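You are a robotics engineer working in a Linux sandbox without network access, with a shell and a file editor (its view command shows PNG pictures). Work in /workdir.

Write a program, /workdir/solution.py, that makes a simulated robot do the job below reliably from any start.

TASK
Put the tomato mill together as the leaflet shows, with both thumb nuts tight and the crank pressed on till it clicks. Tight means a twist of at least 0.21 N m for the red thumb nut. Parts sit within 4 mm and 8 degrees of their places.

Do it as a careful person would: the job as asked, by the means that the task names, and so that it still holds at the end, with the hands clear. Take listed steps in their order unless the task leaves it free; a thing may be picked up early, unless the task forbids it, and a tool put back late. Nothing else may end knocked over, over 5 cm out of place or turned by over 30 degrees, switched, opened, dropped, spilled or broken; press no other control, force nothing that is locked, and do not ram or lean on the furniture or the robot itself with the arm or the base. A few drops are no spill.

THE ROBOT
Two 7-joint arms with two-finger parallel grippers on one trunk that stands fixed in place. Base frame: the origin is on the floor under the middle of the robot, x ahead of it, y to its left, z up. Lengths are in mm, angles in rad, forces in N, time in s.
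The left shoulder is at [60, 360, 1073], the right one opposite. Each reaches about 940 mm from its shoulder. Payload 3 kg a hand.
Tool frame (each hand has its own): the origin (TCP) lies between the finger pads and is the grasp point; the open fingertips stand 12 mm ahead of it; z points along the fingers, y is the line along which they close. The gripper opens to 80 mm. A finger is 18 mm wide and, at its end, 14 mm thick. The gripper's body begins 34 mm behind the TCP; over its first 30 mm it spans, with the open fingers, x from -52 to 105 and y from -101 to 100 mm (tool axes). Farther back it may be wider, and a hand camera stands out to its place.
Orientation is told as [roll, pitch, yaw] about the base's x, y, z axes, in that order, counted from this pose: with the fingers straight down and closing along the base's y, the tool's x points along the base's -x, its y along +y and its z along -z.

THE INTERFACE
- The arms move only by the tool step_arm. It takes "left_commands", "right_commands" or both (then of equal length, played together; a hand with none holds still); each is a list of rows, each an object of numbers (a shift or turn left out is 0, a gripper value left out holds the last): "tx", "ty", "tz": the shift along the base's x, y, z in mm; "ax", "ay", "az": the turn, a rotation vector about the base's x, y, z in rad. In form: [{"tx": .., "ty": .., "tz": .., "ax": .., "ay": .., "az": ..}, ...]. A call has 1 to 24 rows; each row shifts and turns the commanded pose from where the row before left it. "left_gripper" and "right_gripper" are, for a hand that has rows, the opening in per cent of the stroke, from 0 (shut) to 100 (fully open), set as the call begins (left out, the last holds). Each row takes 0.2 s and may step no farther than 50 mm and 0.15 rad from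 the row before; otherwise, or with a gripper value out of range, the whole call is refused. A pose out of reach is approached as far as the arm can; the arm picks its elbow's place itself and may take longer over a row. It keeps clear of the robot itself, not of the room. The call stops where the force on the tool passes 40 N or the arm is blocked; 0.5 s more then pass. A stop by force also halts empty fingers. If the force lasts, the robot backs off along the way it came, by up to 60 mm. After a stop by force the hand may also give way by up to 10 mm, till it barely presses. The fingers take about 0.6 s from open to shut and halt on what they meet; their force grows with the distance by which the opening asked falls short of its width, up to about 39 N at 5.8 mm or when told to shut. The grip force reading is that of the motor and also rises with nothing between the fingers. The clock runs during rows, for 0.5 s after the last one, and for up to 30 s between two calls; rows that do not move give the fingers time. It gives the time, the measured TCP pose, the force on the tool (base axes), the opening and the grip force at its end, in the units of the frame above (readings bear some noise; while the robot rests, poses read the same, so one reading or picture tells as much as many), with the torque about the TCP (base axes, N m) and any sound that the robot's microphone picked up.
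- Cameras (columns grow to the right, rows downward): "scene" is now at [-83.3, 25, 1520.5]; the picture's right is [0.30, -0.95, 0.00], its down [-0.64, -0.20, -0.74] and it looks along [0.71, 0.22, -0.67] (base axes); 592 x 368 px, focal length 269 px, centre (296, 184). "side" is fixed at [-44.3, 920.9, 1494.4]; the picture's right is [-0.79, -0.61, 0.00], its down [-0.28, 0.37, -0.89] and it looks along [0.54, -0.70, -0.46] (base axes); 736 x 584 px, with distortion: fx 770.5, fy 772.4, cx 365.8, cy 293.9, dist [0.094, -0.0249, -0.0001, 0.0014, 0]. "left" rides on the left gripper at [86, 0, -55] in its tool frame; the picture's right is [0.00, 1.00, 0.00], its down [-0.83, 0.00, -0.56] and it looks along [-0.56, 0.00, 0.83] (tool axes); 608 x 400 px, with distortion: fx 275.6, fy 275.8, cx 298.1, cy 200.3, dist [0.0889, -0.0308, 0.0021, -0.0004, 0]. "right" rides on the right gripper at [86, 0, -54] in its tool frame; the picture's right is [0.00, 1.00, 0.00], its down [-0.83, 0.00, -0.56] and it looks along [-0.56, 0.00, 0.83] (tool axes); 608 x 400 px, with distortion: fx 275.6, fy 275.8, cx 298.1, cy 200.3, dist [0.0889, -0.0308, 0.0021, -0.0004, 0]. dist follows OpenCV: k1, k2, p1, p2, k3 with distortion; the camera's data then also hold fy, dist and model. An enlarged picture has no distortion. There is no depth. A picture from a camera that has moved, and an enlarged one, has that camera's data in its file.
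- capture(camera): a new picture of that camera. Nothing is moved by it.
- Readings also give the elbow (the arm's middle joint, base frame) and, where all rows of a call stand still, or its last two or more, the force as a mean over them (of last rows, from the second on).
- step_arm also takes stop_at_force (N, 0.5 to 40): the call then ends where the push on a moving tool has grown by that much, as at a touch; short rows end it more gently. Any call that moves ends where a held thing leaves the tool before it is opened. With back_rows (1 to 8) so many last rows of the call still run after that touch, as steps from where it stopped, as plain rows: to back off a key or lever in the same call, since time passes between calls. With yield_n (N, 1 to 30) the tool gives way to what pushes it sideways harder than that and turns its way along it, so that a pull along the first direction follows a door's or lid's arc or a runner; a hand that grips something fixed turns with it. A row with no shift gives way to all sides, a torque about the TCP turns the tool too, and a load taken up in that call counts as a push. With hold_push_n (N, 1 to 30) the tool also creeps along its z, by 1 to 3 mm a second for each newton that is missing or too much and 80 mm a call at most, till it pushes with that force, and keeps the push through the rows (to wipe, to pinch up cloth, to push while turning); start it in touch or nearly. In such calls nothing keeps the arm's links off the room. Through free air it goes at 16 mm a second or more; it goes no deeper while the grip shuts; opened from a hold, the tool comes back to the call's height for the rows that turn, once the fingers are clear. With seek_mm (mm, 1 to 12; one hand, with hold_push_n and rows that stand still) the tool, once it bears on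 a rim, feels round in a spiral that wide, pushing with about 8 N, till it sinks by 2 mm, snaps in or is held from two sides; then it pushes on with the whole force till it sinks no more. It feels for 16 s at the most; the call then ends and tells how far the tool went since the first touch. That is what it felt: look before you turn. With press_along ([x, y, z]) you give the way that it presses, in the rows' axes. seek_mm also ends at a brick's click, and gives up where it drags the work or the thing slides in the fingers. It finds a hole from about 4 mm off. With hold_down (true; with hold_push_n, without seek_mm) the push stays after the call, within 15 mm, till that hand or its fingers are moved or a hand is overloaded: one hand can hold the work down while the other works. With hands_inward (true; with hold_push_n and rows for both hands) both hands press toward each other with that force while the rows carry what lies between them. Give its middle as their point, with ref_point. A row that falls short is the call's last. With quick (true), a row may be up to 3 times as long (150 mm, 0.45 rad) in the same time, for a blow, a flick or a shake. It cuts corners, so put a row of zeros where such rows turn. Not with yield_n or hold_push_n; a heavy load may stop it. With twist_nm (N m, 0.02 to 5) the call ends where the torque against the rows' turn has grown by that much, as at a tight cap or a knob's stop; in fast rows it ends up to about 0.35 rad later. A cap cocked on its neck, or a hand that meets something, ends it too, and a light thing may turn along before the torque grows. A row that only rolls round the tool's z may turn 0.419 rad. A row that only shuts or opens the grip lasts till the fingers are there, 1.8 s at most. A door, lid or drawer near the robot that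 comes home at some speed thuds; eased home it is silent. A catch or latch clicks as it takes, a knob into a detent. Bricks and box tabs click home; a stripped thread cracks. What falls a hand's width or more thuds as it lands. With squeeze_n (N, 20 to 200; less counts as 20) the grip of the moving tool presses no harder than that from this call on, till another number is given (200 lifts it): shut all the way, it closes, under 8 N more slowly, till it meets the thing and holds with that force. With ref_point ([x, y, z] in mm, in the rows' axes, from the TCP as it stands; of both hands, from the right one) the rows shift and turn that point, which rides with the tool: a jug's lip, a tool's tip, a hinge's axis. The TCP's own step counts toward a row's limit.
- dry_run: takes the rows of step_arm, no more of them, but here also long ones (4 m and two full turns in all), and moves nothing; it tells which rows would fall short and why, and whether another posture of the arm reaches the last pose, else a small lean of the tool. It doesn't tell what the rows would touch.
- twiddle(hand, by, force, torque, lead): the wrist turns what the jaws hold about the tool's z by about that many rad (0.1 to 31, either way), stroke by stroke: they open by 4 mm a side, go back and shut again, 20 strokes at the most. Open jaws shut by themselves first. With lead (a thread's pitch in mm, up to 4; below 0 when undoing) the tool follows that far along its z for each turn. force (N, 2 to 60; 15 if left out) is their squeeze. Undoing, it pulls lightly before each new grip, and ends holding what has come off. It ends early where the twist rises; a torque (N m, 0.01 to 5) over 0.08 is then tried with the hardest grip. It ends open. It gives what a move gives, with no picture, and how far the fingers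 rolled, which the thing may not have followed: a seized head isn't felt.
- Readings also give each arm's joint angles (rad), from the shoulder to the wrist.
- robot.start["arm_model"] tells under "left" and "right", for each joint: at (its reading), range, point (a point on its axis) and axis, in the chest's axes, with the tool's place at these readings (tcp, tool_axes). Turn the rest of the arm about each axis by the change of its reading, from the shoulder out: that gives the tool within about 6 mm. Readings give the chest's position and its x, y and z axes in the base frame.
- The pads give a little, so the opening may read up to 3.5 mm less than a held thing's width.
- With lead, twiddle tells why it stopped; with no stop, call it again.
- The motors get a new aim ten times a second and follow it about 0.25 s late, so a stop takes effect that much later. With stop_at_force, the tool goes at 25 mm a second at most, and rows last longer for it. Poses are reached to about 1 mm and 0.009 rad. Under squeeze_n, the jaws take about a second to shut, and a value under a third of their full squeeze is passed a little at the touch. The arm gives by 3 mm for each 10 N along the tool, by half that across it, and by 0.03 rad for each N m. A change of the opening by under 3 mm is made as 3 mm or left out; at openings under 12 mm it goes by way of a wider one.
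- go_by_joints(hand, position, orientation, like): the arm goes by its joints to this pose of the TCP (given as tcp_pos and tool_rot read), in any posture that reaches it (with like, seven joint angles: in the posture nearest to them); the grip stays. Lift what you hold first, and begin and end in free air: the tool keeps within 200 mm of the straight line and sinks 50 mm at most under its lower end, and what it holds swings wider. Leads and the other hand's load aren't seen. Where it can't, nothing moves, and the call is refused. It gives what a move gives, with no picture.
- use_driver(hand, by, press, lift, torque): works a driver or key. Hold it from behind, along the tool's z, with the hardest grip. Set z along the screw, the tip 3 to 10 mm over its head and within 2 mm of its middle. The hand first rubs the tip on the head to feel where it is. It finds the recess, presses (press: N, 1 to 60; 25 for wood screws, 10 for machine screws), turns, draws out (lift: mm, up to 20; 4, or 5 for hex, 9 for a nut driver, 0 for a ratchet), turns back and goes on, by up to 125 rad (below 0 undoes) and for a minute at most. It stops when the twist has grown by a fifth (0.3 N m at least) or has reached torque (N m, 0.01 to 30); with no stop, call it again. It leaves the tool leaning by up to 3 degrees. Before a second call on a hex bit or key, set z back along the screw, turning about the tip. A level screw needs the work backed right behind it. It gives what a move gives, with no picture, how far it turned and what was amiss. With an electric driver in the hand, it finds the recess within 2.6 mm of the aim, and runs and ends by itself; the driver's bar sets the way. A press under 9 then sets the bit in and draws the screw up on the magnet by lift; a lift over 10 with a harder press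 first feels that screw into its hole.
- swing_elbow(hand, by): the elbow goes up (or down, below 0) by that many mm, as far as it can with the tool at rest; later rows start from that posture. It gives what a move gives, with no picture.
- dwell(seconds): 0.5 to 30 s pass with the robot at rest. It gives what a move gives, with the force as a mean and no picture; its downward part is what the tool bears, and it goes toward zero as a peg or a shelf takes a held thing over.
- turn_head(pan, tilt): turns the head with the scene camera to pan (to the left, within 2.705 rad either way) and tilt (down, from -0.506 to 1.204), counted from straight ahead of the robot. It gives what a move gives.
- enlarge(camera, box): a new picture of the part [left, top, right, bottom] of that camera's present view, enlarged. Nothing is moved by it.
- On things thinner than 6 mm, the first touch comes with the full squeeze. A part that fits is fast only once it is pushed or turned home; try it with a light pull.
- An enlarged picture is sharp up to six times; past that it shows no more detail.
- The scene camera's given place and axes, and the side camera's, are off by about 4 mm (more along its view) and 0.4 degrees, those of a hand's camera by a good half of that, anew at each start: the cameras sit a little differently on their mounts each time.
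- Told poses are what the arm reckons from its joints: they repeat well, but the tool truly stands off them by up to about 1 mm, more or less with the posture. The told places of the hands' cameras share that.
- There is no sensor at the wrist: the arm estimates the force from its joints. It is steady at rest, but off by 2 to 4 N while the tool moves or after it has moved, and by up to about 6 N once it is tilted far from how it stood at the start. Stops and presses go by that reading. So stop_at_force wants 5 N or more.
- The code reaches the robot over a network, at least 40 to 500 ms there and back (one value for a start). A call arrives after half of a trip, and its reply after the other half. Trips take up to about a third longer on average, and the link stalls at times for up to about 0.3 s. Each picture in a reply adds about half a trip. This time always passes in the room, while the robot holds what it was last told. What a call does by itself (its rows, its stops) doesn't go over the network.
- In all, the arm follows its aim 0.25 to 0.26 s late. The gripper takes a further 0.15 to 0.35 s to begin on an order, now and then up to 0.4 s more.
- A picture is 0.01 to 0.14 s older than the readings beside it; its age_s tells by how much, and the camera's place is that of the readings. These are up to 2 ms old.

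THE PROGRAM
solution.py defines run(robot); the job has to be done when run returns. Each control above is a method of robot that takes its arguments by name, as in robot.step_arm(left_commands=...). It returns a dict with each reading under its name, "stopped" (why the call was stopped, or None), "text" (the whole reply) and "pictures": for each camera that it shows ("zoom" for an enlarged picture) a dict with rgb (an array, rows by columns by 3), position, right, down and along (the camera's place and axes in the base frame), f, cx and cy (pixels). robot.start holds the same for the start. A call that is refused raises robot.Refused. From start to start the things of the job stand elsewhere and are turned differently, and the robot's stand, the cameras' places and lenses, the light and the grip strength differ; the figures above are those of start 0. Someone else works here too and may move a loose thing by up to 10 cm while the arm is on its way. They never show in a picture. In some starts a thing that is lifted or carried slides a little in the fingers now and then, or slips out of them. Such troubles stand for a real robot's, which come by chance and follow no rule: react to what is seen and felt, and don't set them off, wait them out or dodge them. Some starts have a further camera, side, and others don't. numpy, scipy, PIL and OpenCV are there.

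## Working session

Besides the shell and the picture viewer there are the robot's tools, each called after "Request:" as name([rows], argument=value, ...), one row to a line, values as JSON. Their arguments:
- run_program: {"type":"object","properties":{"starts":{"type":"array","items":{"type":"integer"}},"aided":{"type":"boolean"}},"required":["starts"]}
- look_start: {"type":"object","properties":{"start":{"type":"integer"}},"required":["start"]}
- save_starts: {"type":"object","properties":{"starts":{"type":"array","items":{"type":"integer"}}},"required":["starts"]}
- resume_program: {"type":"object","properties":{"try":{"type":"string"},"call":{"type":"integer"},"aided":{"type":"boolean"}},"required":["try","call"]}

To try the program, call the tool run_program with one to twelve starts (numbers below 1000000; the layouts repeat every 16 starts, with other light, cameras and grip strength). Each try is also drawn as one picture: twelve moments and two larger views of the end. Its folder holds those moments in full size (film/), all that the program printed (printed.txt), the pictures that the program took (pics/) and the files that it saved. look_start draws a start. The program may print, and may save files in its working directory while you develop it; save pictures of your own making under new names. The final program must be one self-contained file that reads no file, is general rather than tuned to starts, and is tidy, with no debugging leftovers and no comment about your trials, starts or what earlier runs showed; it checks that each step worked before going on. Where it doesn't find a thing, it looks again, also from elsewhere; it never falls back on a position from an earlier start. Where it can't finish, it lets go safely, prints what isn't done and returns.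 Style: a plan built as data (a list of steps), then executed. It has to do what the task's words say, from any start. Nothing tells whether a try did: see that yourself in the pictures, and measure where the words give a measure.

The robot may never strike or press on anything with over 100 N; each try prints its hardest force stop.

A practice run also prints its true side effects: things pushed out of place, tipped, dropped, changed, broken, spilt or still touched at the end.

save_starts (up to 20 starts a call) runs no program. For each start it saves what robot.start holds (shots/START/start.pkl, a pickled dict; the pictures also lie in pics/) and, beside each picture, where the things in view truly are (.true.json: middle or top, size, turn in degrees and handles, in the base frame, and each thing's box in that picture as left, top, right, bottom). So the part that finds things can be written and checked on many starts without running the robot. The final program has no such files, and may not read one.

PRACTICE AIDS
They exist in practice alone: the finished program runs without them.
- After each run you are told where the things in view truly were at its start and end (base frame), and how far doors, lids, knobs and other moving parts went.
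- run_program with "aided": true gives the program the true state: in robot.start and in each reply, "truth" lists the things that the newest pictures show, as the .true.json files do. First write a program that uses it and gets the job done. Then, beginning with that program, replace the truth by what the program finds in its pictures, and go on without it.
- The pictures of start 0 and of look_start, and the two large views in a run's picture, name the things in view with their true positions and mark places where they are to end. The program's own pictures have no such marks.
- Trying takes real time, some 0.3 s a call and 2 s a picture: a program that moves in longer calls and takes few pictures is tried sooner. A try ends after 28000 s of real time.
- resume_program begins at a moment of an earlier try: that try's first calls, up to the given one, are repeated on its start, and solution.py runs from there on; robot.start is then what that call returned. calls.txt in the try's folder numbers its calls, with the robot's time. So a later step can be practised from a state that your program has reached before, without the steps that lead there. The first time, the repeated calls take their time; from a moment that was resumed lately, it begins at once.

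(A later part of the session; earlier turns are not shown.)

```bash
cd /workdir && cat src/f_space.py src/h_grips.py
```

```text
# ---------------------------------------------------------------- free space

WALL, SILL, SILL_FROM = 570.0, 60.0, 235.0  # in the board's frame: the wall past its right end, with a window sill


def kind_of(name):
    return name.split()[-1]


def hand_boxes(gap, load=None):
    """The gripper, with a margin round its body, and what it holds, as boxes (low, high) in the tool's frame."""
    boxes = [((-22, -104, -64), (22, 104, -31)), ((-35, -104, -110), (35, 104, -58)),
             ((-53, -22, -110), (0, 22, -33)), ((68, -20, -90), (112, 20, -43)),
             ((0, -12, -110), (80, 12, -62)), ((-52, -52, -270), (52, 52, -105))]
    finger = ((9, 0, 14.3, -6, 12), (10, 8, 20.5, -14, -6), (11, 12, 26, -34, -14))
    for (half, inner, outer, top, bottom), side in itertools.product(finger, (-1, 1)):
        ys = sorted((side * (gap / 2 + inner), side * (gap / 2 + outer)))
        boxes.append(((-half, ys[0], top), (half, ys[1], bottom)))
    if load:
        points = apply(load.pose, MESHES[kind_of(load.name)].verts)
        boxes.append((points.min(0), points.max(0)))
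    return np.array(boxes, float)


def box_corners(boxes):
    ends = np.array(list(itertools.product((0, 1), repeat=3)))
    return np.where(ends[:, None], boxes[:, 1], boxes[:, 0]).reshape(-1, 3)


BOARD_RIM = np.array([(x, y, 0) for x in np.arange(-BOARD_X, BOARD_X, 3) for y in (-BOARD_Y, BOARD_Y)]
                     + [(x, y, 0) for x in (-BOARD_X, BOARD_X) for y in np.arange(-BOARD_Y, BOARD_Y, 3)])


class Space:
    """The room that the board, the counter, the wall and the given things leave."""

    def __init__(self, poses):
        clouds = [apply(T, MESHES[kind_of(name)].cloud) for name, T in poses.items() if name != 'board']
        self.things = np.concatenate(clouds + [apply(poses['board'], FIXTURES.cloud)])
        self.points = np.r_[self.things, apply(poses['board'], BOARD_RIM)].astype(np.float32)
        self.to_board = inverse(poses['board'])

    def headroom(self, points, radius=0.0):
        """How far the nearest of these balls is from the board, the counter or the wall."""
        x, y, z = apply(self.to_board, points).T
        off_board = (np.abs(x) > BOARD_X + radius) | (np.abs(y) > BOARD_Y + radius)
        by_sill = np.abs(z - SILL_FROM - 35) < 35 + radius
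        return float((np.minimum(z + BOARD_THICKNESS * off_board, WALL - SILL * by_sill - x) - radius).min())

    def hand_room(self, T, boxes, also=np.zeros((0, 3))):
        """The least gap round a hand at T, up to 30 mm; also gives further points to keep off."""
        corners = box_corners(boxes)
        room = min(30.0, self.headroom(apply(T, corners)))
        if room < 0:
            return room
        local = apply(inverse(T), np.r_[self.points, also])
        local = local[np.all((local > corners.min(0) - room) & (local < corners.max(0) + room), 1)]
        for low, high in boxes:
            outside = np.maximum(np.maximum(low - local, local - high), 0)
            room = min(room, math.sqrt(np.einsum('ij,ij->i', outside, outside).min(initial=900.0)))
        return room

    def arm_room(self, arm, joints):
        """The least gap round the elbow, the forearm and the wrist, where the forearm bulges inward."""
        _, points, axes = arm.forward(joints)
        forearm = np.linspace(points[3], points[4], 5)
        bulge = forearm[3:] - 80 * arm.side * axes[5]
        return min(min(self.headroom(balls, radius), cdist(balls, self.points).min() - radius)
                   for balls, radius in ((forearm, 85.0), (bulge, 70.0)))

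    def effort(self, arm, poses, boxes, least, also=np.zeros((0, 3))):
        """What it costs to put the hand at these poses, or None if it is out of reach or has under least mm."""
        room = 30.0
        if np.linalg.norm(flat(poses[0][:3, 3] - arm.rest[:3, 3] * (1, -1, 1))) < 270:
            return None
        for T in poses:
            room = min(room, self.hand_room(T, boxes, also))
            if room < least:
                return None
        strain = 0.0
        for T in poses[:1] + poses[1:][-1:]:
            joints = arm.posture(T)
            if joints is None or self.arm_room(arm, joints) < 0:
                return None
            strain = max(strain, arm.strain(joints))
        across = max(0.0, -arm.side * poses[0][1, 3])
        return strain + across / 250 + 0.25 * max(0.0, least + 2.0 - room)

    def line_is_free(self, T, shift, boxes, least):
        shares = np.linspace(0, 1, int(np.linalg.norm(shift) // 15) + 2)[1:]
        return all(self.hand_room(shifted(T, share * shift), boxes) >= least for share in shares)

    def way_out(self, arm, T, boxes, level, least):
        """A way from pose T up to that level, stepping aside first if it must: its corners and the last posture."""
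        if T[2, 3] > level - 4:
            return [T], arm.joints if T is arm.aim else arm.posture(T)
        least = min(least, self.hand_room(T, boxes) - 0.7)
        directions = [-T[:3, 2]] + [R @ X for R in spins(np.eye(3), 8)]
        for aside in [np.zeros(3)] + [d * far for far in (30, 70) for d in directions]:
            out = shifted(T, aside)
            rise = Z * max(0.0, level - out[2, 3])
            if self.line_is_free(T, aside, boxes, least) and self.line_is_free(out, rise, boxes, least):
                joints = arm.posture(shifted(out, rise))
                if joints is not None:
                    return [out, shifted(out, rise)], joints
        return None, None

    def route(self, arm, goal):
        """A way to the goal through free air: poses on the way up, across and down.

        Also gives the posture to swing into, if the way across is long and has room for a move by the joints."""
        boxes = hand_boxes(arm.gap, arm.load)
        levels = BOARD_TOP + CLEAR + boxes[:, 1, 2].max() + np.array([25, 75, 135, 0, -60])
        near = np.linalg.norm(goal[:3, 3] - arm.aim[:3, 3]) < 150
        ends = min(self.hand_room(T, boxes) for T in (arm.aim, goal)) - 1
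        for least, level in itertools.product((15.0, 6.0, 1.5), [0.0] * int(near) + list(levels)):
            (up, first), (down, last) = (self.way_out(arm, T, boxes, level, least) for T in (arm.aim, goal))
            if first is None or last is None:
                continue
            count = math.ceil(max(np.linalg.norm((up[-1] - down[-1])[:3, 3]) / 20, np.abs(last - first).max() / 0.09))
            postures = np.linspace(first, last, count + 1)[1:-1]
            across = [arm.forward(q)[0] for q in postures]
            room = min((self.hand_room(T, boxes) for T in across), default=30.0)
            if room >= (least if level else max(min(least, ends), 1.0)) \
                    and all(self.arm_room(arm, q) > -15 for q in postures):
                return up, across, down[::-1], last if count > 3 and room > 12 else None
        raise Setback(f'the {arm.name} hand has no free way')


# ---------------------------------------------------------------- ways to take a part and to put it down

STEEPEST = math.radians(52)
STANDOFF, SNUG = 45.0, 1.2  # how far back the hand starts its way in, and the least gap round it


@dataclass
class Hold:
    """A stretch of a part that the pads can take, and the heights for the TCP on it, best first."""
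    width: float
    span: tuple
    heights: tuple
    frame: np.ndarray = field(default_factory=pose)  # in the part's frame; the stretch lies along its z
    round: bool = True  # else the jaws can close only along its y


def by_its_ends(length, radius, x=0.0):
    """The hold on the two end faces of a round part that lies on its side."""
    return Hold(length, (-radius, radius), (0,), pose((x, 0, length / 2), swing(Y, Z)), False)


HOLDS = {
    'disc': [Hold(22.0, (3.2, 17), (21.5,))],
    'rotor': [Hold(8.0, (31, 98), (80, 65, 50))],
    'spring': [Hold(17.0, (0, 34), (37, 28, 17)), by_its_ends(34.0, 8)],
    'bar': [Hold(25.6, (0, 8), (9,), pose(x * X), False) for x in (0, -35, 35)],
    'bush': [Hold(24.0, (5.5, 14.5), (18.5, 10, 1)), by_its_ends(15.0, 6)],
    'nut': [Hold(29.6, (4, 17), (15.5, 10.5, 3)), by_its_ends(17.0, 7)],
    'crank': [Hold(21.8, (0, 19), (14,), round=False), Hold(25.0, (26, 42), (34,), pose(63 * X)),
              Hold(21.8, (5, 19), (16,)), by_its_ends(20.0, 10), by_its_ends(45.0, 7, 63)],
}
ROLLERS = ('spring', 'bush', 'nut')


@dataclass
class Move:
    """One carry: the arm, its load, how far the jaws are open as they come to it, and where the tool leaves it."""
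    cost: float
    arm: Arm
    load: Load
    opening: float
    leave: np.ndarray = None
    fits: bool = False


def askew(load):
    """The angle between a load's upright and the line of the fingers."""
    return angle_between(load.pose[:3, 2], -Z)


def tool_poses(kind, T):
    """The ways to put the pads on a part at pose T: (cost, tool pose, hold), likeliest first."""
    found = []
    for order, hold in enumerate(HOLDS[kind]):
        frame = T @ hold.frame
        axis = frame[:3, 2]
        level = unit(np.cross(Z if abs(axis[2]) < 0.998 else X, axis))
        first, count = (level, 24) if hold.round else (frame[:3, 1], 2)
        for spin, lean in itertools.product(np.arange(count) * 2 * math.pi / count, np.radians(range(-180, 180, 5))):
            closing = turn(axis * spin) @ first
            fingers = turn(closing * lean) @ -axis
            if angle_between(fingers, -Z) < STEEPEST:
                R = np.c_[np.cross(closing, fingers), closing, fingers]
                cost = 2 * angle_between(fingers, -T[:3, 2]) + 0.7 * angle_between(fingers, -Z) + abs(closing[2])
                found += [(cost + order + 0.4 * rank, pose(apply(frame, height * Z), R), hold)
                          for rank, height in enumerate(hold.heights)]
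    return sorted(found, key=lambda way: way[0])


def roomy_grip(space, T, own, tool, hold):
    """The tool's pose, raised as far as it must be, and the opening with which the hand gets round a part, or None."""
    line = apply(T @ hold.frame, np.outer(np.arange(*hold.span, 0.5), Z))
    for rise in (0, 2, 4, 5, 6, 9):
        raised = shifted(tool, rise * Z)
        x, _, z = apply(inverse(raised), line).T
        if ((np.abs(x) < 8) & (z > -6) & (z < 11)).sum() > 8:
            for spare in (16, 8):
                if space.hand_room(raised, hand_boxes(hold.width + spare), own) >= SNUG:
                    return 0.1 * rise + (16 - spare) / 16, raised, hold.width + spare
    return None


def best_move(space, arms, name, T, wanted, ending, failed):
    """The cheapest carry that starts with a wanted grip on a part at pose T and has an ending, or None."""
    own, endings, moves = apply(T, MESHES[kind_of(name)].cloud), {}, []
    for floor, first, hold in tool_poses(kind_of(name), T):
        if len(moves) > 40 or any(move.cost < floor for move in moves):
            break
        grip = wanted(Load(name, inverse(first) @ T, hold)) and roomy_grip(space, T, own, first, hold)
        if not grip:
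            continue
        price, tool, opening = grip
        load, boxes = Load(name, inverse(tool) @ T, hold, tool), hand_boxes(opening)
        way = [tool @ pose(-back * Z) for back in (0, 12, 25, STANDOFF)]
        for arm in arms:
            tried = sum(arm is old.arm and np.allclose(tool, old.load.pick, atol=(0.4, 0.4, 0.4, 25)) for old in failed)
            effort = None if arm.posture(tool) is None else space.effort(arm, way, boxes, SNUG, own)
            if effort is None:
                continue
            spin = load.pose[:3, 0] * (name in ('rotor', 'bar', 'crank'))
            key = arm.name, *np.r_[load.pose[:3, 2:].flat, spin, load.up].round(1)
            if key not in endings:
                endings[key] = ending(arm, load)
            if endings[key]:
                cost, leave = endings[key]
                moves.append(Move(floor + price + effort + 1.5 * tried + cost, arm, load, opening, leave))
    return min(moves, key=lambda move: move.cost, default=None)


def fitting(space, arm, load, step, seat):
    """The easiest pose in which the tool can leave its load on the seat: (cost, pose), or None."""
    boxes, options = hand_boxes(load.hold.width + 9), []
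    count = 2 if kind_of(load.name) == 'bar' else 24
    for k, R in enumerate(spins(np.eye(3), count)):
        seated = seat @ pose(R=R) @ inverse(load.pose)
        over = shifted(seated, Z * (CLEAR - step.seat[2]))
        if arm.posture(over) is None:
            continue
        for fall in np.arange(0, step.fall + 1, 2):
            tool = shifted(seated, fall * Z)
            if space.hand_room(tool, boxes) >= SNUG:
                effort = space.effort(arm, [tool, shifted(tool, 15 * Z), over], boxes, SNUG)
                if effort is not None:
                    options.append((effort + 0.05 * fall + step.facing * (k > 0), tool))
                break
    return min(options, key=lambda option: option[0], default=None)


def hard_to_take(space, arm, point, top):
    """Whether the arm cannot come at a part there from above, or, if it is not upright, from the side of its top."""
    turns = spins(DOWN, 6) if top[2] > 0.5 else [heading(math.atan2(top[1], top[0]), 0.8)]
    tools = [pose(point + 20 * unit(top + Z), R) for R in turns]
    return all(space.effort(arm, [T, T @ pose(-STANDOFF * Z)], hand_boxes(45), SNUG) is None for T in tools)


def free_spots(space, board, radius, giver, taker):
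    """Clear places on the board where one arm may leave a part for an arm to take: (cost, spot), best first."""
    near = (giver.shoulder + taker.shoulder) / 2 * (1, 0.7, 1) + 420 * X
    spots = apply(board, grid(np.zeros(3), (BOARD_X - 40 - radius, max(BOARD_Y - 45 - radius, 0)), 30.0))
    room = np.array([np.linalg.norm(flat(space.things[::4] - spot), axis=1).min() for spot in spots]) - radius
    reach = np.max([np.linalg.norm(flat(spots - arm.shoulder), axis=1) for arm in (giver, taker)], 0)
    costs = np.linalg.norm(flat(spots - near), axis=1) / 200 + (110 - room).clip(0) / 40 + (reach - 650).clip(0) / 50
    kept = []
    for k in np.argsort(costs):
        if room[k] > 15 and reach[k] < 770 and all(np.linalg.norm(spots[k] - other) > 80 for _, other in kept):
            kept.append((costs[k] + 3 * hard_to_take(space, taker, spots[k], Z), spots[k]))
    return sorted(kept, key=lambda spot: spot[0])


def setting_down(space, arm, load, ups, spots):
    """The best pose in which the tool can leave its load on one of the spots: (cost, pose), or None.

    ups are the directions in the tool's frame that may then point up, best first."""
    mesh, boxes = MESHES[kind_of(load.name)], hand_boxes(load.hold.width + 12)
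    for rank, up in enumerate(ups):
        lowest = (apply(load.pose, mesh.verts) @ up).min()
        fall = max(0.3, lowest - (box_corners(boxes) @ up).min() + SNUG + 0.2)
        if fall > 4.5 + 0.5 * rank or angle_between(up, -Z) > STEEPEST:
            continue
        for price, spot in spots[:6]:
            options = []
            for R in spins(swing(DOWN @ up, Z) @ DOWN, 12):
                tool = pose(spot - flat(R @ apply(load.pose, mesh.middle)) + (fall - lowest) * Z, R)
                effort = space.effort(arm, [tool, shifted(tool, 30 * Z), tool @ pose(-STANDOFF * Z)], boxes, SNUG)
                if effort is not None:
                    top = R @ load.pose[:3, 2]
                    effort += 3 * (top[2] < 0.5 and hard_to_take(space, arm, spot + 12 * Z, top))
                    options.append((0.4 * rank + 0.3 * fall + price + effort, tool))
            if options:
                return min(options, key=lambda option: option[0])
    return None


def choose_move(bench, step, failed):
    """The next carry for a part: to its seat if a grip allows that, else to where and how it can be taken better."""
    name, kind = step.name, kind_of(step.name)
    hold = HOLDS[kind][0]
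    T, space, seat = bench.poses[name], bench.space(name), bench.poses['bowl'] @ pose(step.seat)
    if not bench.on_mill(name):
        move = best_move(space, bench.arms, name, T,
                         lambda load: askew(load) < step.askew + 0.01 and (load.hold is hold or kind == 'bar'),
                         lambda arm, load: fitting(space, arm, load, step, seat), failed)
        if move:
            return replace(move, fits=True)
    square = Load(name, inverse(pose(hold.heights[0] * Z, DOWN)), hold)
    able = [arm for arm in bench.arms if fitting(space, arm, square, step, seat)] or [bench.nearer_arm(seat[:3, 3])]
    spots = {arm: free_spots(space, bench.poses['board'], MESHES[kind].radius, arm, arm if arm in able else able[0])
             for arm in bench.arms}
    upright = np.radians(range(0, 41 if kind == 'rotor' else 16, 5))
    for leans in [upright] + [upright + math.pi / 2] * int(kind in ROLLERS and T[2, 2] < -0.3) + [None]:
        def ending(arm, load):
            axis = load.pose[:3, 2]
            ups = [load.up] if leans is None else [turn(unit(np.cross(axis, -Z)) * lean) @ axis for lean in leans]
            return setting_down(space, arm, load, ups, spots[arm])

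        move = best_move(space, bench.arms, name, T,
                         lambda load: leans is None or askew(load) < leans[-1] + STEEPEST, ending, failed)
        if move:
            return move
    raise Setback(f'no hand can get at the {name}')
```

```bash
cd /workdir && cat src/i_job.py
```

```text
# ---------------------------------------------------------------- fastening

THREAD, PITCH, TIGHT = 6.0, 1.0, 0.3  # how far a nut runs down its stud, how far a turn, and the twist to aim at
CATCH = 1.5  # how far the crank sinks as it clicks


def screw_down(arm):
    """Run the nut between the jaws down its stud; tells whether it has proved tight.

    The twist reads roughly and a proof can drag the mill round, so a second stop at that twist is proof enough."""
    rolled, stops = 0.0, 0
    for _ in range(7):
        reply = arm.twiddle(by=20.0, lead=PITCH, torque=TIGHT)
        rolled += reply['fingers rolled']
        if reply['stopped']:
            stops += 'twist' in reply['stopped']
            if arm.proof_twist(TIGHT) > TIGHT - 0.05 or stops > 1:
                return True
        if rolled > (THREAD + 3) / PITCH * 2 * math.pi:
            break
    return False


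def press_on(arm):
    """Press the crank between the jaws down its shaft; tells whether it was heard to click."""
    for push in (26.0, 30.0, 30.0):
        arm.play([{}] * 10, hold_push_n=push)
        if arm.reply.get('heard') in ('snap', 'click'):
            return True
    return False


# ---------------------------------------------------------------- handling

ATTEMPTS = 20
HOPS = [radius * R @ X for radius, count in ((0.0, 1), (1.2, 5), (2.3, 8)) for R in spins(np.eye(3), count)]


@dataclass
class Mark:
    """A feature of the mill that a part goes onto: whose it is, its shape, and its top in that thing's frame."""
    owner: str
    mesh: Mesh
    top: tuple


def sighted_top(mark, T, views):
    """Where the lines of sight to a mark meet, with its owner near pose T; the last view counts most."""
    top, weights, pull, count = apply(T, mark.top), 0.05 * np.eye(3), np.zeros(3), 0
    for view in views:
        seen, sure = fit(mark.mesh, T, [view], (1.5,) * 3, (0.003,) * 3, about=mark.top)
        if sure > SURE:
            ray = unit(top - view.eye)
            weight = (np.eye(3) - np.outer(ray, ray)) * (2 if view is views[-1] else 1)
            weights, pull, count = weights + weight, pull + weight @ (apply(seen, mark.top) - top), count + 1
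    if 2 * count < max(len(views), 1):
        raise Setback(f'the {mark.owner} is not where it was')
    return top + np.linalg.solve(weights, pull)


def clamped(load):
    """The load as flat pads leave it: in the middle between them, and square to them."""
    T, hold = load.pose @ load.hold.frame, load.hold
    side = unit(Y - T[:3, 2] * T[1, 2]) if hold.round else T[:3, 1] * np.sign(T[1, 1])
    middle = apply(T, Z * np.clip(inverse(T)[2, 3], *hold.span))
    return replace(load, pose=nudged(load.pose, np.r_[-middle[1] * Y, rotvec(swing(side, Y))], middle))


class Job(Bench):
    """The handling of the parts."""

    def __init__(self, robot):
        super().__init__(robot)
        self.fast, self.failed = set(), []

    def sight_marks(self, arm, marks, facing):
        """The tops of the marks for this arm, seen from just above the first with the hand facing three ways."""
        space, boxes, views = self.space(), hand_boxes(STROKE), [[] for _ in marks]
        tops = [apply(self.poses[mark.owner], mark.top) for mark in marks]
        yaw = math.atan2(-facing[1, 0], -facing[0, 0])
        for sides in ((1.5, 0.8, 2.3), (-1.5, -0.8, -2.3), (0.0, 0.4, -0.4)):
            poses = (pose(tops[0] + rise * Z, heading(yaw + side)) for rise in (32, 55, 80) for side in sides)
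            over = next((T for T in poses if space.effort(arm, [T], boxes, 14.0) is not None), None)
            if over is None:
                continue
            self.travel(arm, over)
            for mark, top, seen in zip(marks, tops, views):
                if arm.sees(top):
                    view = arm.zoom(top - 8 * Z, 20)
                    view.hidden_by = view.hand + self.solids(mark.owner)
                    seen += [view] * (len(view.outline(mark.mesh, self.poses[mark.owner], 100)[0]) > 25)
        return [sighted_top(mark, self.poses[mark.owner], seen) for mark, seen in zip(marks, views)]

    def confirm(self, arm, name, within):
        """Check with one view that a thing has stayed where it was; gives the shift that the view suggests."""
        mesh, T = MESHES[kind_of(name)], self.poses[name]
        view = arm.zoom(apply(T, mesh.middle), mesh.radius + 10)
        view.hidden_by = view.hand + self.solids(name)
        seen, sure = fit(mesh, T, [view], (1.5, 1.5, 0.3), (0.3 / mesh.radius,) * 3)
        shift = apply(seen, mesh.middle) - apply(T, mesh.middle)
        if sure < SURE or np.linalg.norm(shift) > within:
            raise Setback(f'the {name} is not where it was')
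        return shift

    def grip(self, move):
        """Close the pads on a part where it lies."""
        arm, name = move.arm, move.load.name
        arm.jaws(move.opening)
        self.travel(arm, move.load.pick @ pose(-STANDOFF * Z))
        shift = self.confirm(arm, name, 4.0)
        goal, T = shifted(move.load.pick, shift), shifted(self.poses[name], shift)
        if not arm.follow([goal @ pose(-22 * Z)], 5.0, stop_at_force=TOUCH):
            arm.home_in(goal @ pose(-22 * Z))
            arm.advance(22 * goal[:3, 2], 3.0)
        if arm.is_at(goal, 4.0):
            arm.jaws(0)
            arm.load = clamped(replace(move.load, pose=inverse(arm.tool) @ T))
        if not arm.holds():
            arm.load = None
            arm.jaws(move.opening)
            arm.follow([goal @ pose(-STANDOFF * Z)], 12.0)
            raise Setback(f'the fingers did not get the {name}')
        del self.poses[name]
        self.overview = None

    def take(self, move):
        """Grip a part and lift it: straight up, or the way the hand came if there is no room above."""
        self.grip(move)
        arm = move.arm
        free = self.space().line_is_free(arm.aim, 30 * Z, hand_boxes(arm.gap), SNUG / 2)
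        arm.follow([shifted(arm.aim, 30 * (Z if free else -arm.aim[:3, 2]))], 8.0)
        arm.check_load()

    def sight_load(self, arm):
        """Find how the load sits between the pads."""
        load = arm.load
        mesh, pinch = MESHES[kind_of(load.name)], inverse(load.pose)[:3, 3]
        view = arm.zoom(apply(arm.tool @ load.pose, mesh.middle), min(mesh.radius, 70) + 8)
        view.hidden_by = view.hand[:1]
        (T, sure), (slid, surer) = (fit(mesh, view.tool @ load.pose, [view], (slip, 0.3, slip),
                                        (0.01, swivel, 0.01), view.tool, pinch)
                                    for slip, swivel in ((0.8, 0.015), (5.0, 0.125)))
        if max(sure, surer) < SURE:
            raise Setback(f'the {load.name} does not sit well in the hand')
        load.pose = inverse(view.tool) @ (slid if surer > sure + 0.05 else T)

    def release(self, arm):
        """Count the load among the things that lie still."""
        if arm.load:
            self.poses[arm.load.name], arm.load = arm.tool @ arm.load.pose, None

    def let_go(self, arm):
        """Open the jaws and draw the hand back."""
        self.release(arm)
        arm.jaws(arm.gap + 11)
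        arm.follow([arm.aim @ pose(-STANDOFF * Z)], 12.0)

    def set_down(self, arm, leave):
        self.travel(arm, shifted(leave, 30 * Z))
        arm.advance(leave[:3, 3] - arm.tool[:3, 3], 2.5)
        arm.check_load()
        self.let_go(arm)

    def mount(self, step, move):
        """Take a part, bring it over its place and lower it on."""
        arm, bowl = move.arm, self.poses['bowl']
        tops = self.sight_marks(arm, step.marks, move.leave) if step.marks else [apply(bowl, STUD_TOP * Z)]
        up, along = bowl[:3, 2], None
        if len(tops) == 3:
            tops, along = [tops[0], (tops[1] + tops[2]) / 2], unit(tops[2] - tops[1])
        planned = inverse(bowl) @ move.leave @ move.load.pose
        seat = tops[-1] + up * (planned[2, 3] + step.sink - apply(inverse(bowl), tops[-1])[2])
        self.take(move)
        self.travel(arm, shifted(move.leave, up * (CLEAR - planned[2, 3])))
        self.sight_load(arm)
        if askew(arm.load) > step.askew + 0.08:
            raise Setback(f'the {step.name} has turned in the hand')
        self.confirm(arm, 'bowl', 4.0)
        held = arm.tool @ arm.load.pose
        R = swing(held[:3, 2], up) @ held[:3, :3]
        if along is not None:
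            along = along - up * (along @ up)
            R = swing(R[:, 0], along * np.sign(R[:, 0] @ along)) @ R
        for top in tops:
            self.enter(arm, pose(top, R), top is not tops[0])
        self.lower(arm, pose(seat, R))

    def enter(self, arm, T, threaded):
        """Bring the load to just above pose T: across and then down, or, if it is lined up on the shaft, down first."""
        tool, up = T @ pose(2.5 * Z) @ inverse(arm.load.pose), T[:3, 2]
        if threaded:
            self.lower(arm, arm.tool @ arm.load.pose @ pose(Z * (up @ (tool - arm.tool)[:3, 3])))
        stopped = arm.follow([shifted(tool, up * (up @ (arm.aim - tool)[:3, 3])), tool], 4.0, stop_at_force=TOUCH)
        arm.check_load()
        if stopped:
            raise Setback(f'the {arm.load.name} caught on its way down')
        arm.home_in(tool, arm.load.pose[:3, 3])

    def lower(self, arm, T):
        """Lower the load to pose T; while it bears on a rim, lift it and try again a little to one side."""
        def short():
            return up @ (arm.tool @ arm.load.pose - T)[:3, 3]

        up, start = T[:3, 2], arm.aim
        for hop in HOPS:
            if hop.any():
                lifted = shifted(arm.aim, 2.5 * up)
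                arm.follow([lifted, shifted(start, hop + up * (up @ (lifted - start)[:3, 3]))], 2.5)
            arm.advance(-max(short(), 0.0) * up, 2.0)
            arm.check_load()
            if short() < 2.5:
                return
        raise Setback(f'the {arm.load.name} does not go down')

    def finish(self, step, arm):
        """Fasten the load, if the step asks for that, and leave it."""
        self.release(arm)
        if step.fasten and step.fasten(arm):
            self.fast.add(step.name)
        self.let_go(arm)
        if step.fasten:
            self.locate('bowl', arm)

    def offset(self, step):
        """A part's pose as seen from its seat."""
        return inverse(self.poses['bowl'] @ pose(step.seat)) @ self.poses[step.name]

    def seated(self, step, above=0.0):
        """Whether a part is on its seat, or straight over it by no more than above."""
        off = self.offset(step)
        across = abs(off[1, 0]) if step.name == 'bar' else 0.0
        return (np.linalg.norm(off[:2, 3]) < 7.0 and -3.0 < off[2, 3] < 3.0 + above
                and angle_between(off[:3, 2], Z) < 0.11 and across < 0.03)

    def fasten_again(self, step):
        """Take hold of a part that is already on its stud or shaft, and go on with it there."""
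        hold = HOLDS[kind_of(step.name)][0]
        move = best_move(self.space(step.name), self.arms, step.name, self.poses[step.name],
                         lambda load: askew(load) < 0.01 and load.hold is hold, lambda arm, load: (0.0, None), [])
        if move is None:
            raise Setback(f'no hand can get at the {step.name}')
        self.grip(move)
        self.finish(step, move.arm)

    def find_part(self, step):
        """Locate a step's part; one that is nowhere on the work top may have fallen onto its seat."""
        try:
            self.locate(step.name)
        except Setback:
            self.place(step.name, self.poses['bowl'] @ pose(step.seat))
            if not (self.inspect(step.name, least=CERTAIN) and self.seated(step, step.sink)):
                del self.poses[step.name]
                raise

    def attempt(self, step):
        """Look at a part, and tick it off if it is home; else make the next move with it."""
        self.find_part(step)
        if not self.on_mill(step.name):
            self.fast.discard(step.name)
        if step.name in self.fast and not self.seated(step):
            self.locate('bowl', self.other(self.witness))
            raise Setback(f'the {step.name} is fast but does not look seated')
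        if self.seated(step) and (step.name in self.fast or not step.fasten):
            self.fitted.append(step.name)
        elif step.fasten and self.seated(step, step.sink):
            self.fasten_again(step)
        else:
            move = choose_move(self, step, self.failed)
            self.failed.append(move)
            if move.fits:
                self.locate('bowl', move.arm)
                self.mount(step, move)
                self.finish(step, move.arm)
            else:
                self.take(move)
                self.set_down(move.arm, move.leave)

    def put_aside(self, arm):
        """Set a hand's load down on a clear spot, or else back where it lay."""
        space, load = self.space(), arm.load
        spots = free_spots(space, self.poses['board'], MESHES[kind_of(load.name)].radius, arm, arm)
        found = setting_down(space, arm, load, [load.pose[:3, 2], load.up], spots)
        self.set_down(arm, found[1] if found else load.pick)

    def free_hands(self):
        """Put aside what is still held, or failing that put it down on whatever is under it."""
        for arm in self.arms:
            for _ in range(3):
                with suppress(Setback):
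                    if arm.load:
                        self.put_aside(arm)
            if arm.load:
                arm.advance(Z * (BOARD_TOP - BOARD_THICKNESS - arm.tool[2, 3]), 4.0)
                self.let_go(arm)

    def carry_out(self, plan):
        """Work through the plan; gives the steps that are left undone."""
        for step in plan:
            self.failed = []
            for _ in range(ATTEMPTS):
                try:
                    self.attempt(step)
                except (Setback, self.robot.Refused) as setback:
                    print(f'{step.name}: {setback}')
                    self.free_hands()
                    with suppress(Setback):
                        self.locate('bowl')
                if step.name in self.fitted:
                    break
            else:
                break
        return [step for step in plan if step.name not in self.fitted]


# ---------------------------------------------------------------- the plan

@dataclass
class Step:
    """One part to fit: its seat in the bowl's frame, and the marks that it goes over in turn."""
    name: str
    seat: tuple
    marks: list
    fasten: object = None  # what makes it fast
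    sink: float = 0.0  # how far it goes down as it is made fast
    askew: float = 0.0  # how far the fingers may lean from the part's upright
    fall: float = 0.0  # how far above its seat it may be let go, where the hand has no room lower down
    facing: float = 0.0  # what it is worth to have it point the way the leaflet draws it


HUB = Mark('disc', Mesh(lathe([(11, 3.2), (11, 17.1), (10.1, 18), (5.5, 18), (4.6, 17.1), (4.6, 0)], hollow=True)),
           (0, 0, 18))
SHAFT = Mark('rotor', Mesh(rotor_core()[2]), (0, 0, ROTOR_LENGTH))
BAR_HOLE = Mark('bar', Mesh(bar_solids()[2]), (0, 0, 5))
STUDS = [Mark('bowl', Mesh(stud(side)), (side * STUD_X, 0, STUD_TOP)) for side in (-1, 1)]

PLAN = [
    Step('disc', (0, 0, SEAT), [], fall=26),
    Step('rotor', (0, 0, ROTOR_FOOT), [HUB], askew=0.96, facing=1.0),
    Step('spring', (0, 0, ROTOR_FOOT + 33), [SHAFT], askew=0.52, fall=8),
    Step('bar', (0, 0, EAR), [SHAFT, *STUDS]),
    Step('bush', (0, 0, EAR), [SHAFT, BAR_HOLE], askew=0.35),
    Step('first nut', (-STUD_X, 0, BAR_TOP), STUDS[:1], screw_down, THREAD),
    Step('second nut', (STUD_X, 0, BAR_TOP), STUDS[1:], screw_down, THREAD),
    Step('crank', (0, 0, ROTOR_FOOT + ROTOR_LENGTH - 15), [SHAFT], press_on, CATCH, facing=2.0),
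]


def run(robot):
    job, undone = Job(robot), PLAN
    try:
        job.survey()
        undone = job.carry_out(PLAN)
    except (Setback, robot.Refused) as setback:
        print(setback)
    if 'board' in job.poses:
        for arm in job.arms:
            with suppress(Setback, robot.Refused):
                job.park(arm)
    print('Not fitted: ' + ', '.join(step.name for step in undone) if undone else 'The mill is put together.')
```

```bash
cd /workdir && cat src/g_bench.py; cat dev/cases.py dev/why.py
```

```text
# ---------------------------------------------------------------- finding things

PARTS = ('bar', 'disc', 'crank', 'first nut', 'second nut', 'rotor', 'spring', 'bush')
BULKY = ('leaflet', 'bowl', 'bar')
VANTAGES = ((0.0, 0.45, 560), (0.6, 0.45, 430), (-0.6, 0.45, 430), (0.0, 0.15, 430))  # side, slant, distance


class Bench:
    """Where everything is, and the looking that finds it out."""

    def __init__(self, robot):
        self.robot = robot
        self.arms = [Arm(robot, 'left'), Arm(robot, 'right')]
        self.poses, self.fitted, self.overview = {}, [], None
        self.witness = None  # the arm that last saw the bowl; the two arms' reckonings differ a little

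    def space(self, *without):
        return Space({name: T for name, T in self.poses.items() if name not in without})

    def solids(self, *without):
        """The known things as (mesh, pose), to be allowed for in pictures."""
        return [(FIXTURES if name == 'board' else MESHES[kind_of(name)], T)
                for name, T in self.poses.items() if name not in without]

    def place(self, name, T):
        """Note a thing's pose; the fitted parts go with the bowl."""
        if name == 'bowl':
            for part in self.fitted:
                self.poses[part] = T @ inverse(self.poses['bowl']) @ self.poses[part]
        self.poses[name] = T

    def on_mill(self, name):
        middle = apply(inverse(self.poses['bowl']) @ self.poses[name], MESHES[kind_of(name)].middle)
        return np.linalg.norm(flat(middle)) < 140 and middle[2] > SEAT

    def move(self, arm, goal):
        """Bring a hand to the goal: up, then across by the joints, planned anew from the posture that it has there."""
        space, stopped = self.space(), None
        up, across, down, joints = space.route(arm, goal)
        for _ in range(3):
            if len(up) > 1 and not stopped:
                stopped = arm.follow(up)
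                up, across, down, joints = space.route(arm, goal)
        if len(up) == 1 and joints is not None and not stopped:
            with suppress(self.robot.Refused):
                stopped, up, across = arm.swing_to(down[0], joints), [], []
        stopped = stopped or arm.follow(up + across + down + [goal])
        arm.check_load()
        if stopped or not arm.is_at(goal, 4.0):
            raise Setback(f'the {arm.name} hand did not get there ({stopped})')

    def park(self, arm):
        if not arm.is_at(arm.rest, 20):
            self.move(arm, arm.rest)

    def travel(self, arm, goal):
        """Bring a hand to the goal, with the other one out of its way."""
        self.park(self.other(arm))
        self.move(arm, goal)

    def other(self, arm):
        return self.arms[arm is self.arms[0]]

    def nearer_arm(self, point):
        return min(self.arms, key=lambda arm: np.linalg.norm(point - arm.shoulder))

    def viewpoints(self, arm, name, point, distance):
        """Two free poses that show a point from directions about square to each other, or none."""
        space, boxes, options = self.space(), hand_boxes(STROKE), []
        across = self.poses[name][:3, 1] if name == 'bar' else np.zeros(3)
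        others = [cloud for mesh, T in self.solids(name, *self.fitted) for cloud in [apply(T, mesh.cloud) - point]]
        others = np.concatenate(others)
        others = others[others[:, 2] > 12]
        for side in np.arange(-4, 5) * 0.4:
            for slant, stretch in ((0.5, 1.0), (0.5, 1.35), (0.25, 1.35), (0.4, 1.9)):
                T = arm.viewpoint(point, arm.azimuth(point) + side, slant, distance * stretch)
                sight = unit(apply(T, arm.mount[:3, 3]) - point)
                blocked = np.linalg.norm(np.cross(others, sight), axis=1).min(initial=99) < 10
                effort = space.effort(arm, [T], boxes, 15.0)
                if effort is not None:
                    options.append((side, effort + stretch + 2 * blocked + 0.1 * abs(side), T, sight @ across))
                    if not blocked:
                        break
        pairs = [(a[1] + b[1] + abs(abs(a[0] - b[0]) - 1.6) - 2 * min(abs(a[3] - b[3]), 0.5), a[2], b[2])
                 for a, b in itertools.combinations(options, 2) if a[0] != b[0]]
        best = min(pairs, key=lambda pair: pair[0])[1:] if pairs else []
        return sorted(best, key=lambda T: angle_between(T[:3, 0], arm.tool[:3, 0]))

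    def close_views(self, arm, name, point, radius):
        views = []
        for T in self.viewpoints(arm, name, point, 150 + 1.2 * radius):
            self.travel(arm, T)
            if arm.gap < STROKE - 5:
                arm.jaws(STROKE)
            views.append(arm.zoom(point, radius))
            views[-1].hidden_by = views[-1].hand + self.solids(name)
        return views

    def inspect(self, name, arm=None, least=SURE, trust=0.1):
        """Look closely where a thing is thought to be; tells whether it is there, and notes its pose."""
        kind, guess = kind_of(name), self.poses[name]
        point, radius = apply(guess, MESHES[kind].middle), min(MESHES[kind].radius, 118) + 14
        first = self.witness if self.witness and self.on_mill(name) else self.nearer_arm(point)
        for viewer in [arm] if arm else [first, self.other(first)]:
            views = self.close_views(viewer, name, point, radius)
            if views:
                break
        T, sure = identify(kind, guess, views, trust) if views else (guess, 0.0)
        socket = apply(self.poses['board'], np.add(SOCKET, 7 * Z))
        if sure < least or kind != 'rotor' and np.linalg.norm(apply(T, MESHES[kind].middle) - socket) < 8:
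            return False
        self.place(name, T)
        if name == 'bowl':
            self.witness = viewer
        return True

    def take_overview(self, side, slant, distance):
        """Views of the whole work top from above: (spots, view) for small things, and wide views."""
        board, tiles, wide = self.poses['board'], [], []
        for arm in self.arms:
            centre = apply(board, (-230 * arm.side, 20, 0))
            for stretch in (1.0, 0.85, 1.2):
                T = arm.viewpoint(centre, side - 0.15 * arm.side, slant, distance * stretch)
                if self.space().effort(arm, [T], hand_boxes(STROKE), 15.0) is not None:
                    break
            else:
                continue
            self.move(arm, T) if distance > 500 else self.travel(arm, T)
            wide.append(arm.zoom(centre, 1000))
            for x, y in itertools.product((60, 240, 420), (-110, 80, 270)):
                spot = apply(board, (-x * arm.side, y, -3))
                tiles.append((grid(spot, 105, 3.0), arm.zoom(spot, 150)))
        return tiles, wide

    def candidates(self, name):
        """Poses at which the overview seems to show a thing, likeliest first."""
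        kind = kind_of(name)
        core, (tiles, wide) = ROUND_CORES.get(kind, MESHES[kind]), self.overview
        if kind in BULKY:
            offsets = itertools.product((-330, 0, 330), (350,) if kind == 'leaflet' else (50,))
            spots = [apply(self.poses['board'], (x, y, -14 * (kind == 'leaflet'))) for x, y in offsets]
            tiles = [(grid(spot, (250, 170), 5.0), view) for spot in spots for view in wide]
        hits, slack = [], 4.0 if kind in BULKY else 2.2
        for spots, view in tiles:
            view.hidden_by = view.masked = view.hand + self.solids(name)
            best = distinct(scan(core, WAYS_OF_LYING[kind], spots, [view], slack)[:150], core, 25, 2)
            hits += [(score, T, view) for score, T in best]
        checked = []
        for score, T, view in sorted(hits, key=lambda hit: -hit[0])[:10]:
            T, sure = fit(core, T, [view], (slack, slack, 1.0), (min(0.1, 3 / core.radius),) * 3, count=250)
            checked.append((score + sure * paint_agrees(core, T, [view]), T))
        return [T for _, T in distinct(sorted(checked, key=lambda hit: -hit[0]), core, 25, 3)]

    def search(self, name):
        """Look for a thing all over the work top, from one vantage after another and ever less strictly."""
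        for k, vantage in enumerate(VANTAGES):
            if k or self.overview is None:
                self.overview = self.take_overview(*vantage)
            for T in self.candidates(name):
                self.place(name, T)
                if name == 'leaflet' or self.inspect(name, least=SURE + 0.05 * (len(VANTAGES) - 1 - k), trust=0.0):
                    return
                if name != 'bowl':
                    del self.poses[name]
        raise Setback(f'the {name} is nowhere to be seen')

    def locate(self, name, arm=None):
        """Make sure of a thing's pose, with that arm's camera if one is given."""
        if name in self.poses and self.inspect(name, arm):
            return
        self.overview = None
        self.search(name)
        if arm and not self.inspect(name, arm):
            raise Setback(f'the {arm.name} hand cannot see the {name}')

    def find_board(self):
        for rise, pitch in ((140, -0.05), (200, -0.25), (90, 0.1)):
            for arm in self.arms:
                over = pose(arm.shoulder + (310, -140 * arm.side, rise), heading(-0.15 * arm.side, pitch))
                arm.follow([shifted(arm.aim, Z * max(0.0, over[2, 3] - arm.aim[2, 3] - 80)), over])
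                arm.jaws(STROKE)
                arm.sight_fingers()
            views = [arm.zoom(apply(arm.tool, 400 * Z), 1000) for arm in self.arms]
            spots = grid(np.array([600, 0, BOARD_TOP - BOARD_THICKNESS]), (350, 250), 8.0)
            hits = distinct(scan(MESHES['board'], WAYS_OF_LYING['board'], spots, views, 7.0), MESHES['board'], 20, 4)
            tries = [fit(MESHES['board'], T, views, (6, 6, 1), (0.001, 0.001, 0.015), count=900) for _, T in hits]
            T, sure = max(tries, key=lambda t: t[1])
            if sure > SURE:
                return self.place('board', T)
        raise Setback('the board is nowhere to be seen')

    def calibrate(self, arm):
        """Settle how a hand's camera sits, from steep and slanting views of the bowl."""
        point, views, finger_views = apply(self.poses['bowl'], 110 * Z), [], []
        for side, slant in ((-1.1, 0.55), (-1.1, 0.1), (0.0, 0.6), (1.1, 0.1), (1.1, 0.55)):
            T = arm.viewpoint(point, arm.azimuth(point) + side, slant, 300)
            if self.space().effort(arm, [T], hand_boxes(STROKE), 15.0) is not None:
                self.travel(arm, T)
                views.append(arm.zoom(point, 130))
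                finger_views = finger_views or arm.sight_fingers()
        if len(views) > 2 and finger_views:
            arm.mount = fit_camera(arm.mount, self.poses['bowl'], views, finger_views)[0]

    def survey(self):
        """Find everything once, so that the hands can keep clear of it; a missing part is sought again in its turn."""
        self.find_board()
        with suppress(Setback):
            self.search('leaflet')
        self.search('bowl')
        for arm in self.arms:
            with suppress(Setback):
                self.calibrate(arm)
        for name in PARTS:
            with suppress(Setback):
                self.search(name)


"""make: fixed set of dropped poses near the mill; run: plan each, print failures"""
import sys; sys.path.insert(0,'/workdir/dev')
from chain import *
WAYS={'spring':[turn(Y*math.pi/2)]*2+[np.eye(3)],'bush':[turn(Y*math.radians(a)) for a in (0,90,180)],'nut':[turn(Y*math.radians(a)) for a in (0,90,180)],'bar':[np.eye(3)],'disc':[np.eye(3)],
 'crank':[turn(Y*d)@turn(X*r) for r,d in ((0,0),(-1.43,0),(1.43,0),(0,0),(-1.43,0),(1.43,0),(-1.75,.2),(1.75,.2))],'rotor':[turn(Y*math.radians(a)) for a in (20,40,70,125)]}
def make(n):
    rng=np.random.default_rng(5); out=[]
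    runs=sorted(glob.glob('/workdir/runs/033_*')+glob.glob('/workdir/runs/035_*')+glob.glob('/workdir/runs/030_*')+glob.glob('/workdir/runs/040_*'))
    while len(out)<n:
        r=runs[rng.integers(len(runs))]; st=PLAN[min(7,rng.integers(10))]; kind=kind_of(st.name)
        cps=sorted((int(f.split('/')[-1].split('_')[1]),f) for f in glob.glob(r+'/cp_*_'+st.name.replace(' ','_')+'.pkl'))
        if not cps: continue
        job=restore(cps[0][1])
        if st.name not in job.poses: continue
        m=MESHES[kind]; p0=job.poses[st.name][:3,3]; b=job.poses['bowl'][:3,3]
        p=b+turn(Z*rng.normal()*0.35)@unit(flat(p0-b))*rng.uniform(105,220)
        R=turn(Z*rng.uniform(0,6.28))@WAYS[kind][rng.integers(len(WAYS[kind]))]
        T=pose(p-R@m.middle,R); loc=apply(inverse(job.poses['board']),apply(T,m.verts))
        on=(np.abs(loc[:,0])<440)&(np.abs(loc[:,1])<160)
        if on.any() and not on.all() or loc[:,1].min()<-195: continue
        T=shifted(T,Z*(-loc[:,2].min()-14*(not on.any())))
        if cdist(apply(T,m.cloud)[::5],job.space(st.name).things).min()<3: continue
        out.append((cps[0][1],st.name,T))
    pickle.dump(out,open('/workdir/data/cases.pkl','wb'))
def case(k):
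    cp,name,T=pickle.load(open('/workdir/data/cases.pkl','rb'))[k]; job=restore(cp); job.poses[name]=T; return job,name
if __name__=='__main__':
    if sys.argv[1]=='make': make(int(sys.argv[2]))
    else:
        for k in eval(sys.argv[1]):
            job,name=case(k); T=job.poses[name]; b=job.poses['bowl'][:3,3]; t=time.process_time(); out=chain(job,name); ok='FIT' in out[-1]
            c=apply(T,MESHES[kind_of(name)].middle)-b
            print('OK ' if ok else 'BAD',k,len(out),name,'r %.0f'%np.hypot(*c[:2]),c[:2].round(0),'tilt %.0f'%math.degrees(angle_between(T[:3,2],Z)),'top',T[:2,2].round(1),'%.0fs'%(time.process_time()-t),'|',out[0] if len(sys.argv)>2 or not ok else '')
import sys; sys.path.insert(0,'/workdir/dev')
from cases import *
from collections import Counter
for k in eval(sys.argv[1]):
    job,name=case(k); T=job.poses[name]; kind=kind_of(name); sp=job.space(name); own=apply(T,MESHES[kind].cloud); c=Counter(); bowl=job.space(*[n for n in job.poses if n not in('board','bowl')])
    for cost,first,hold in tool_poses(kind,T):
        h=[i for i,x in enumerate(HOLDS[kind]) if x is hold][0]
        g=roomy_grip(sp,T,own,first,hold)
        if not g:
            c[h,'room' if not roomy_grip(bowl,T,own,first,hold) else 'room(others)']+=1; continue
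        _,tool,op=g; way=[tool@pose(-b*Z) for b in (0,12,25,STANDOFF)]
        for a in job.arms:
            q=a.posture(tool)
            if q is None: c[h,a.name,'reach']+=1
            elif min(sp.hand_room(w,hand_boxes(op),own) for w in way)<SNUG: c[h,a.name,'way']+=1
            elif sp.arm_room(a,q)<0: c[h,a.name,'arm']+=1
            elif sp.effort(a,way,hand_boxes(op),SNUG,own) is None: c[h,a.name,'effort']+=1
            else: c[h,a.name,'GOOD']+=1
    print(k,name,T[:3,3].round(0),'bowl',job.poses['bowl'][:2,3].round(0),dict(c))
```

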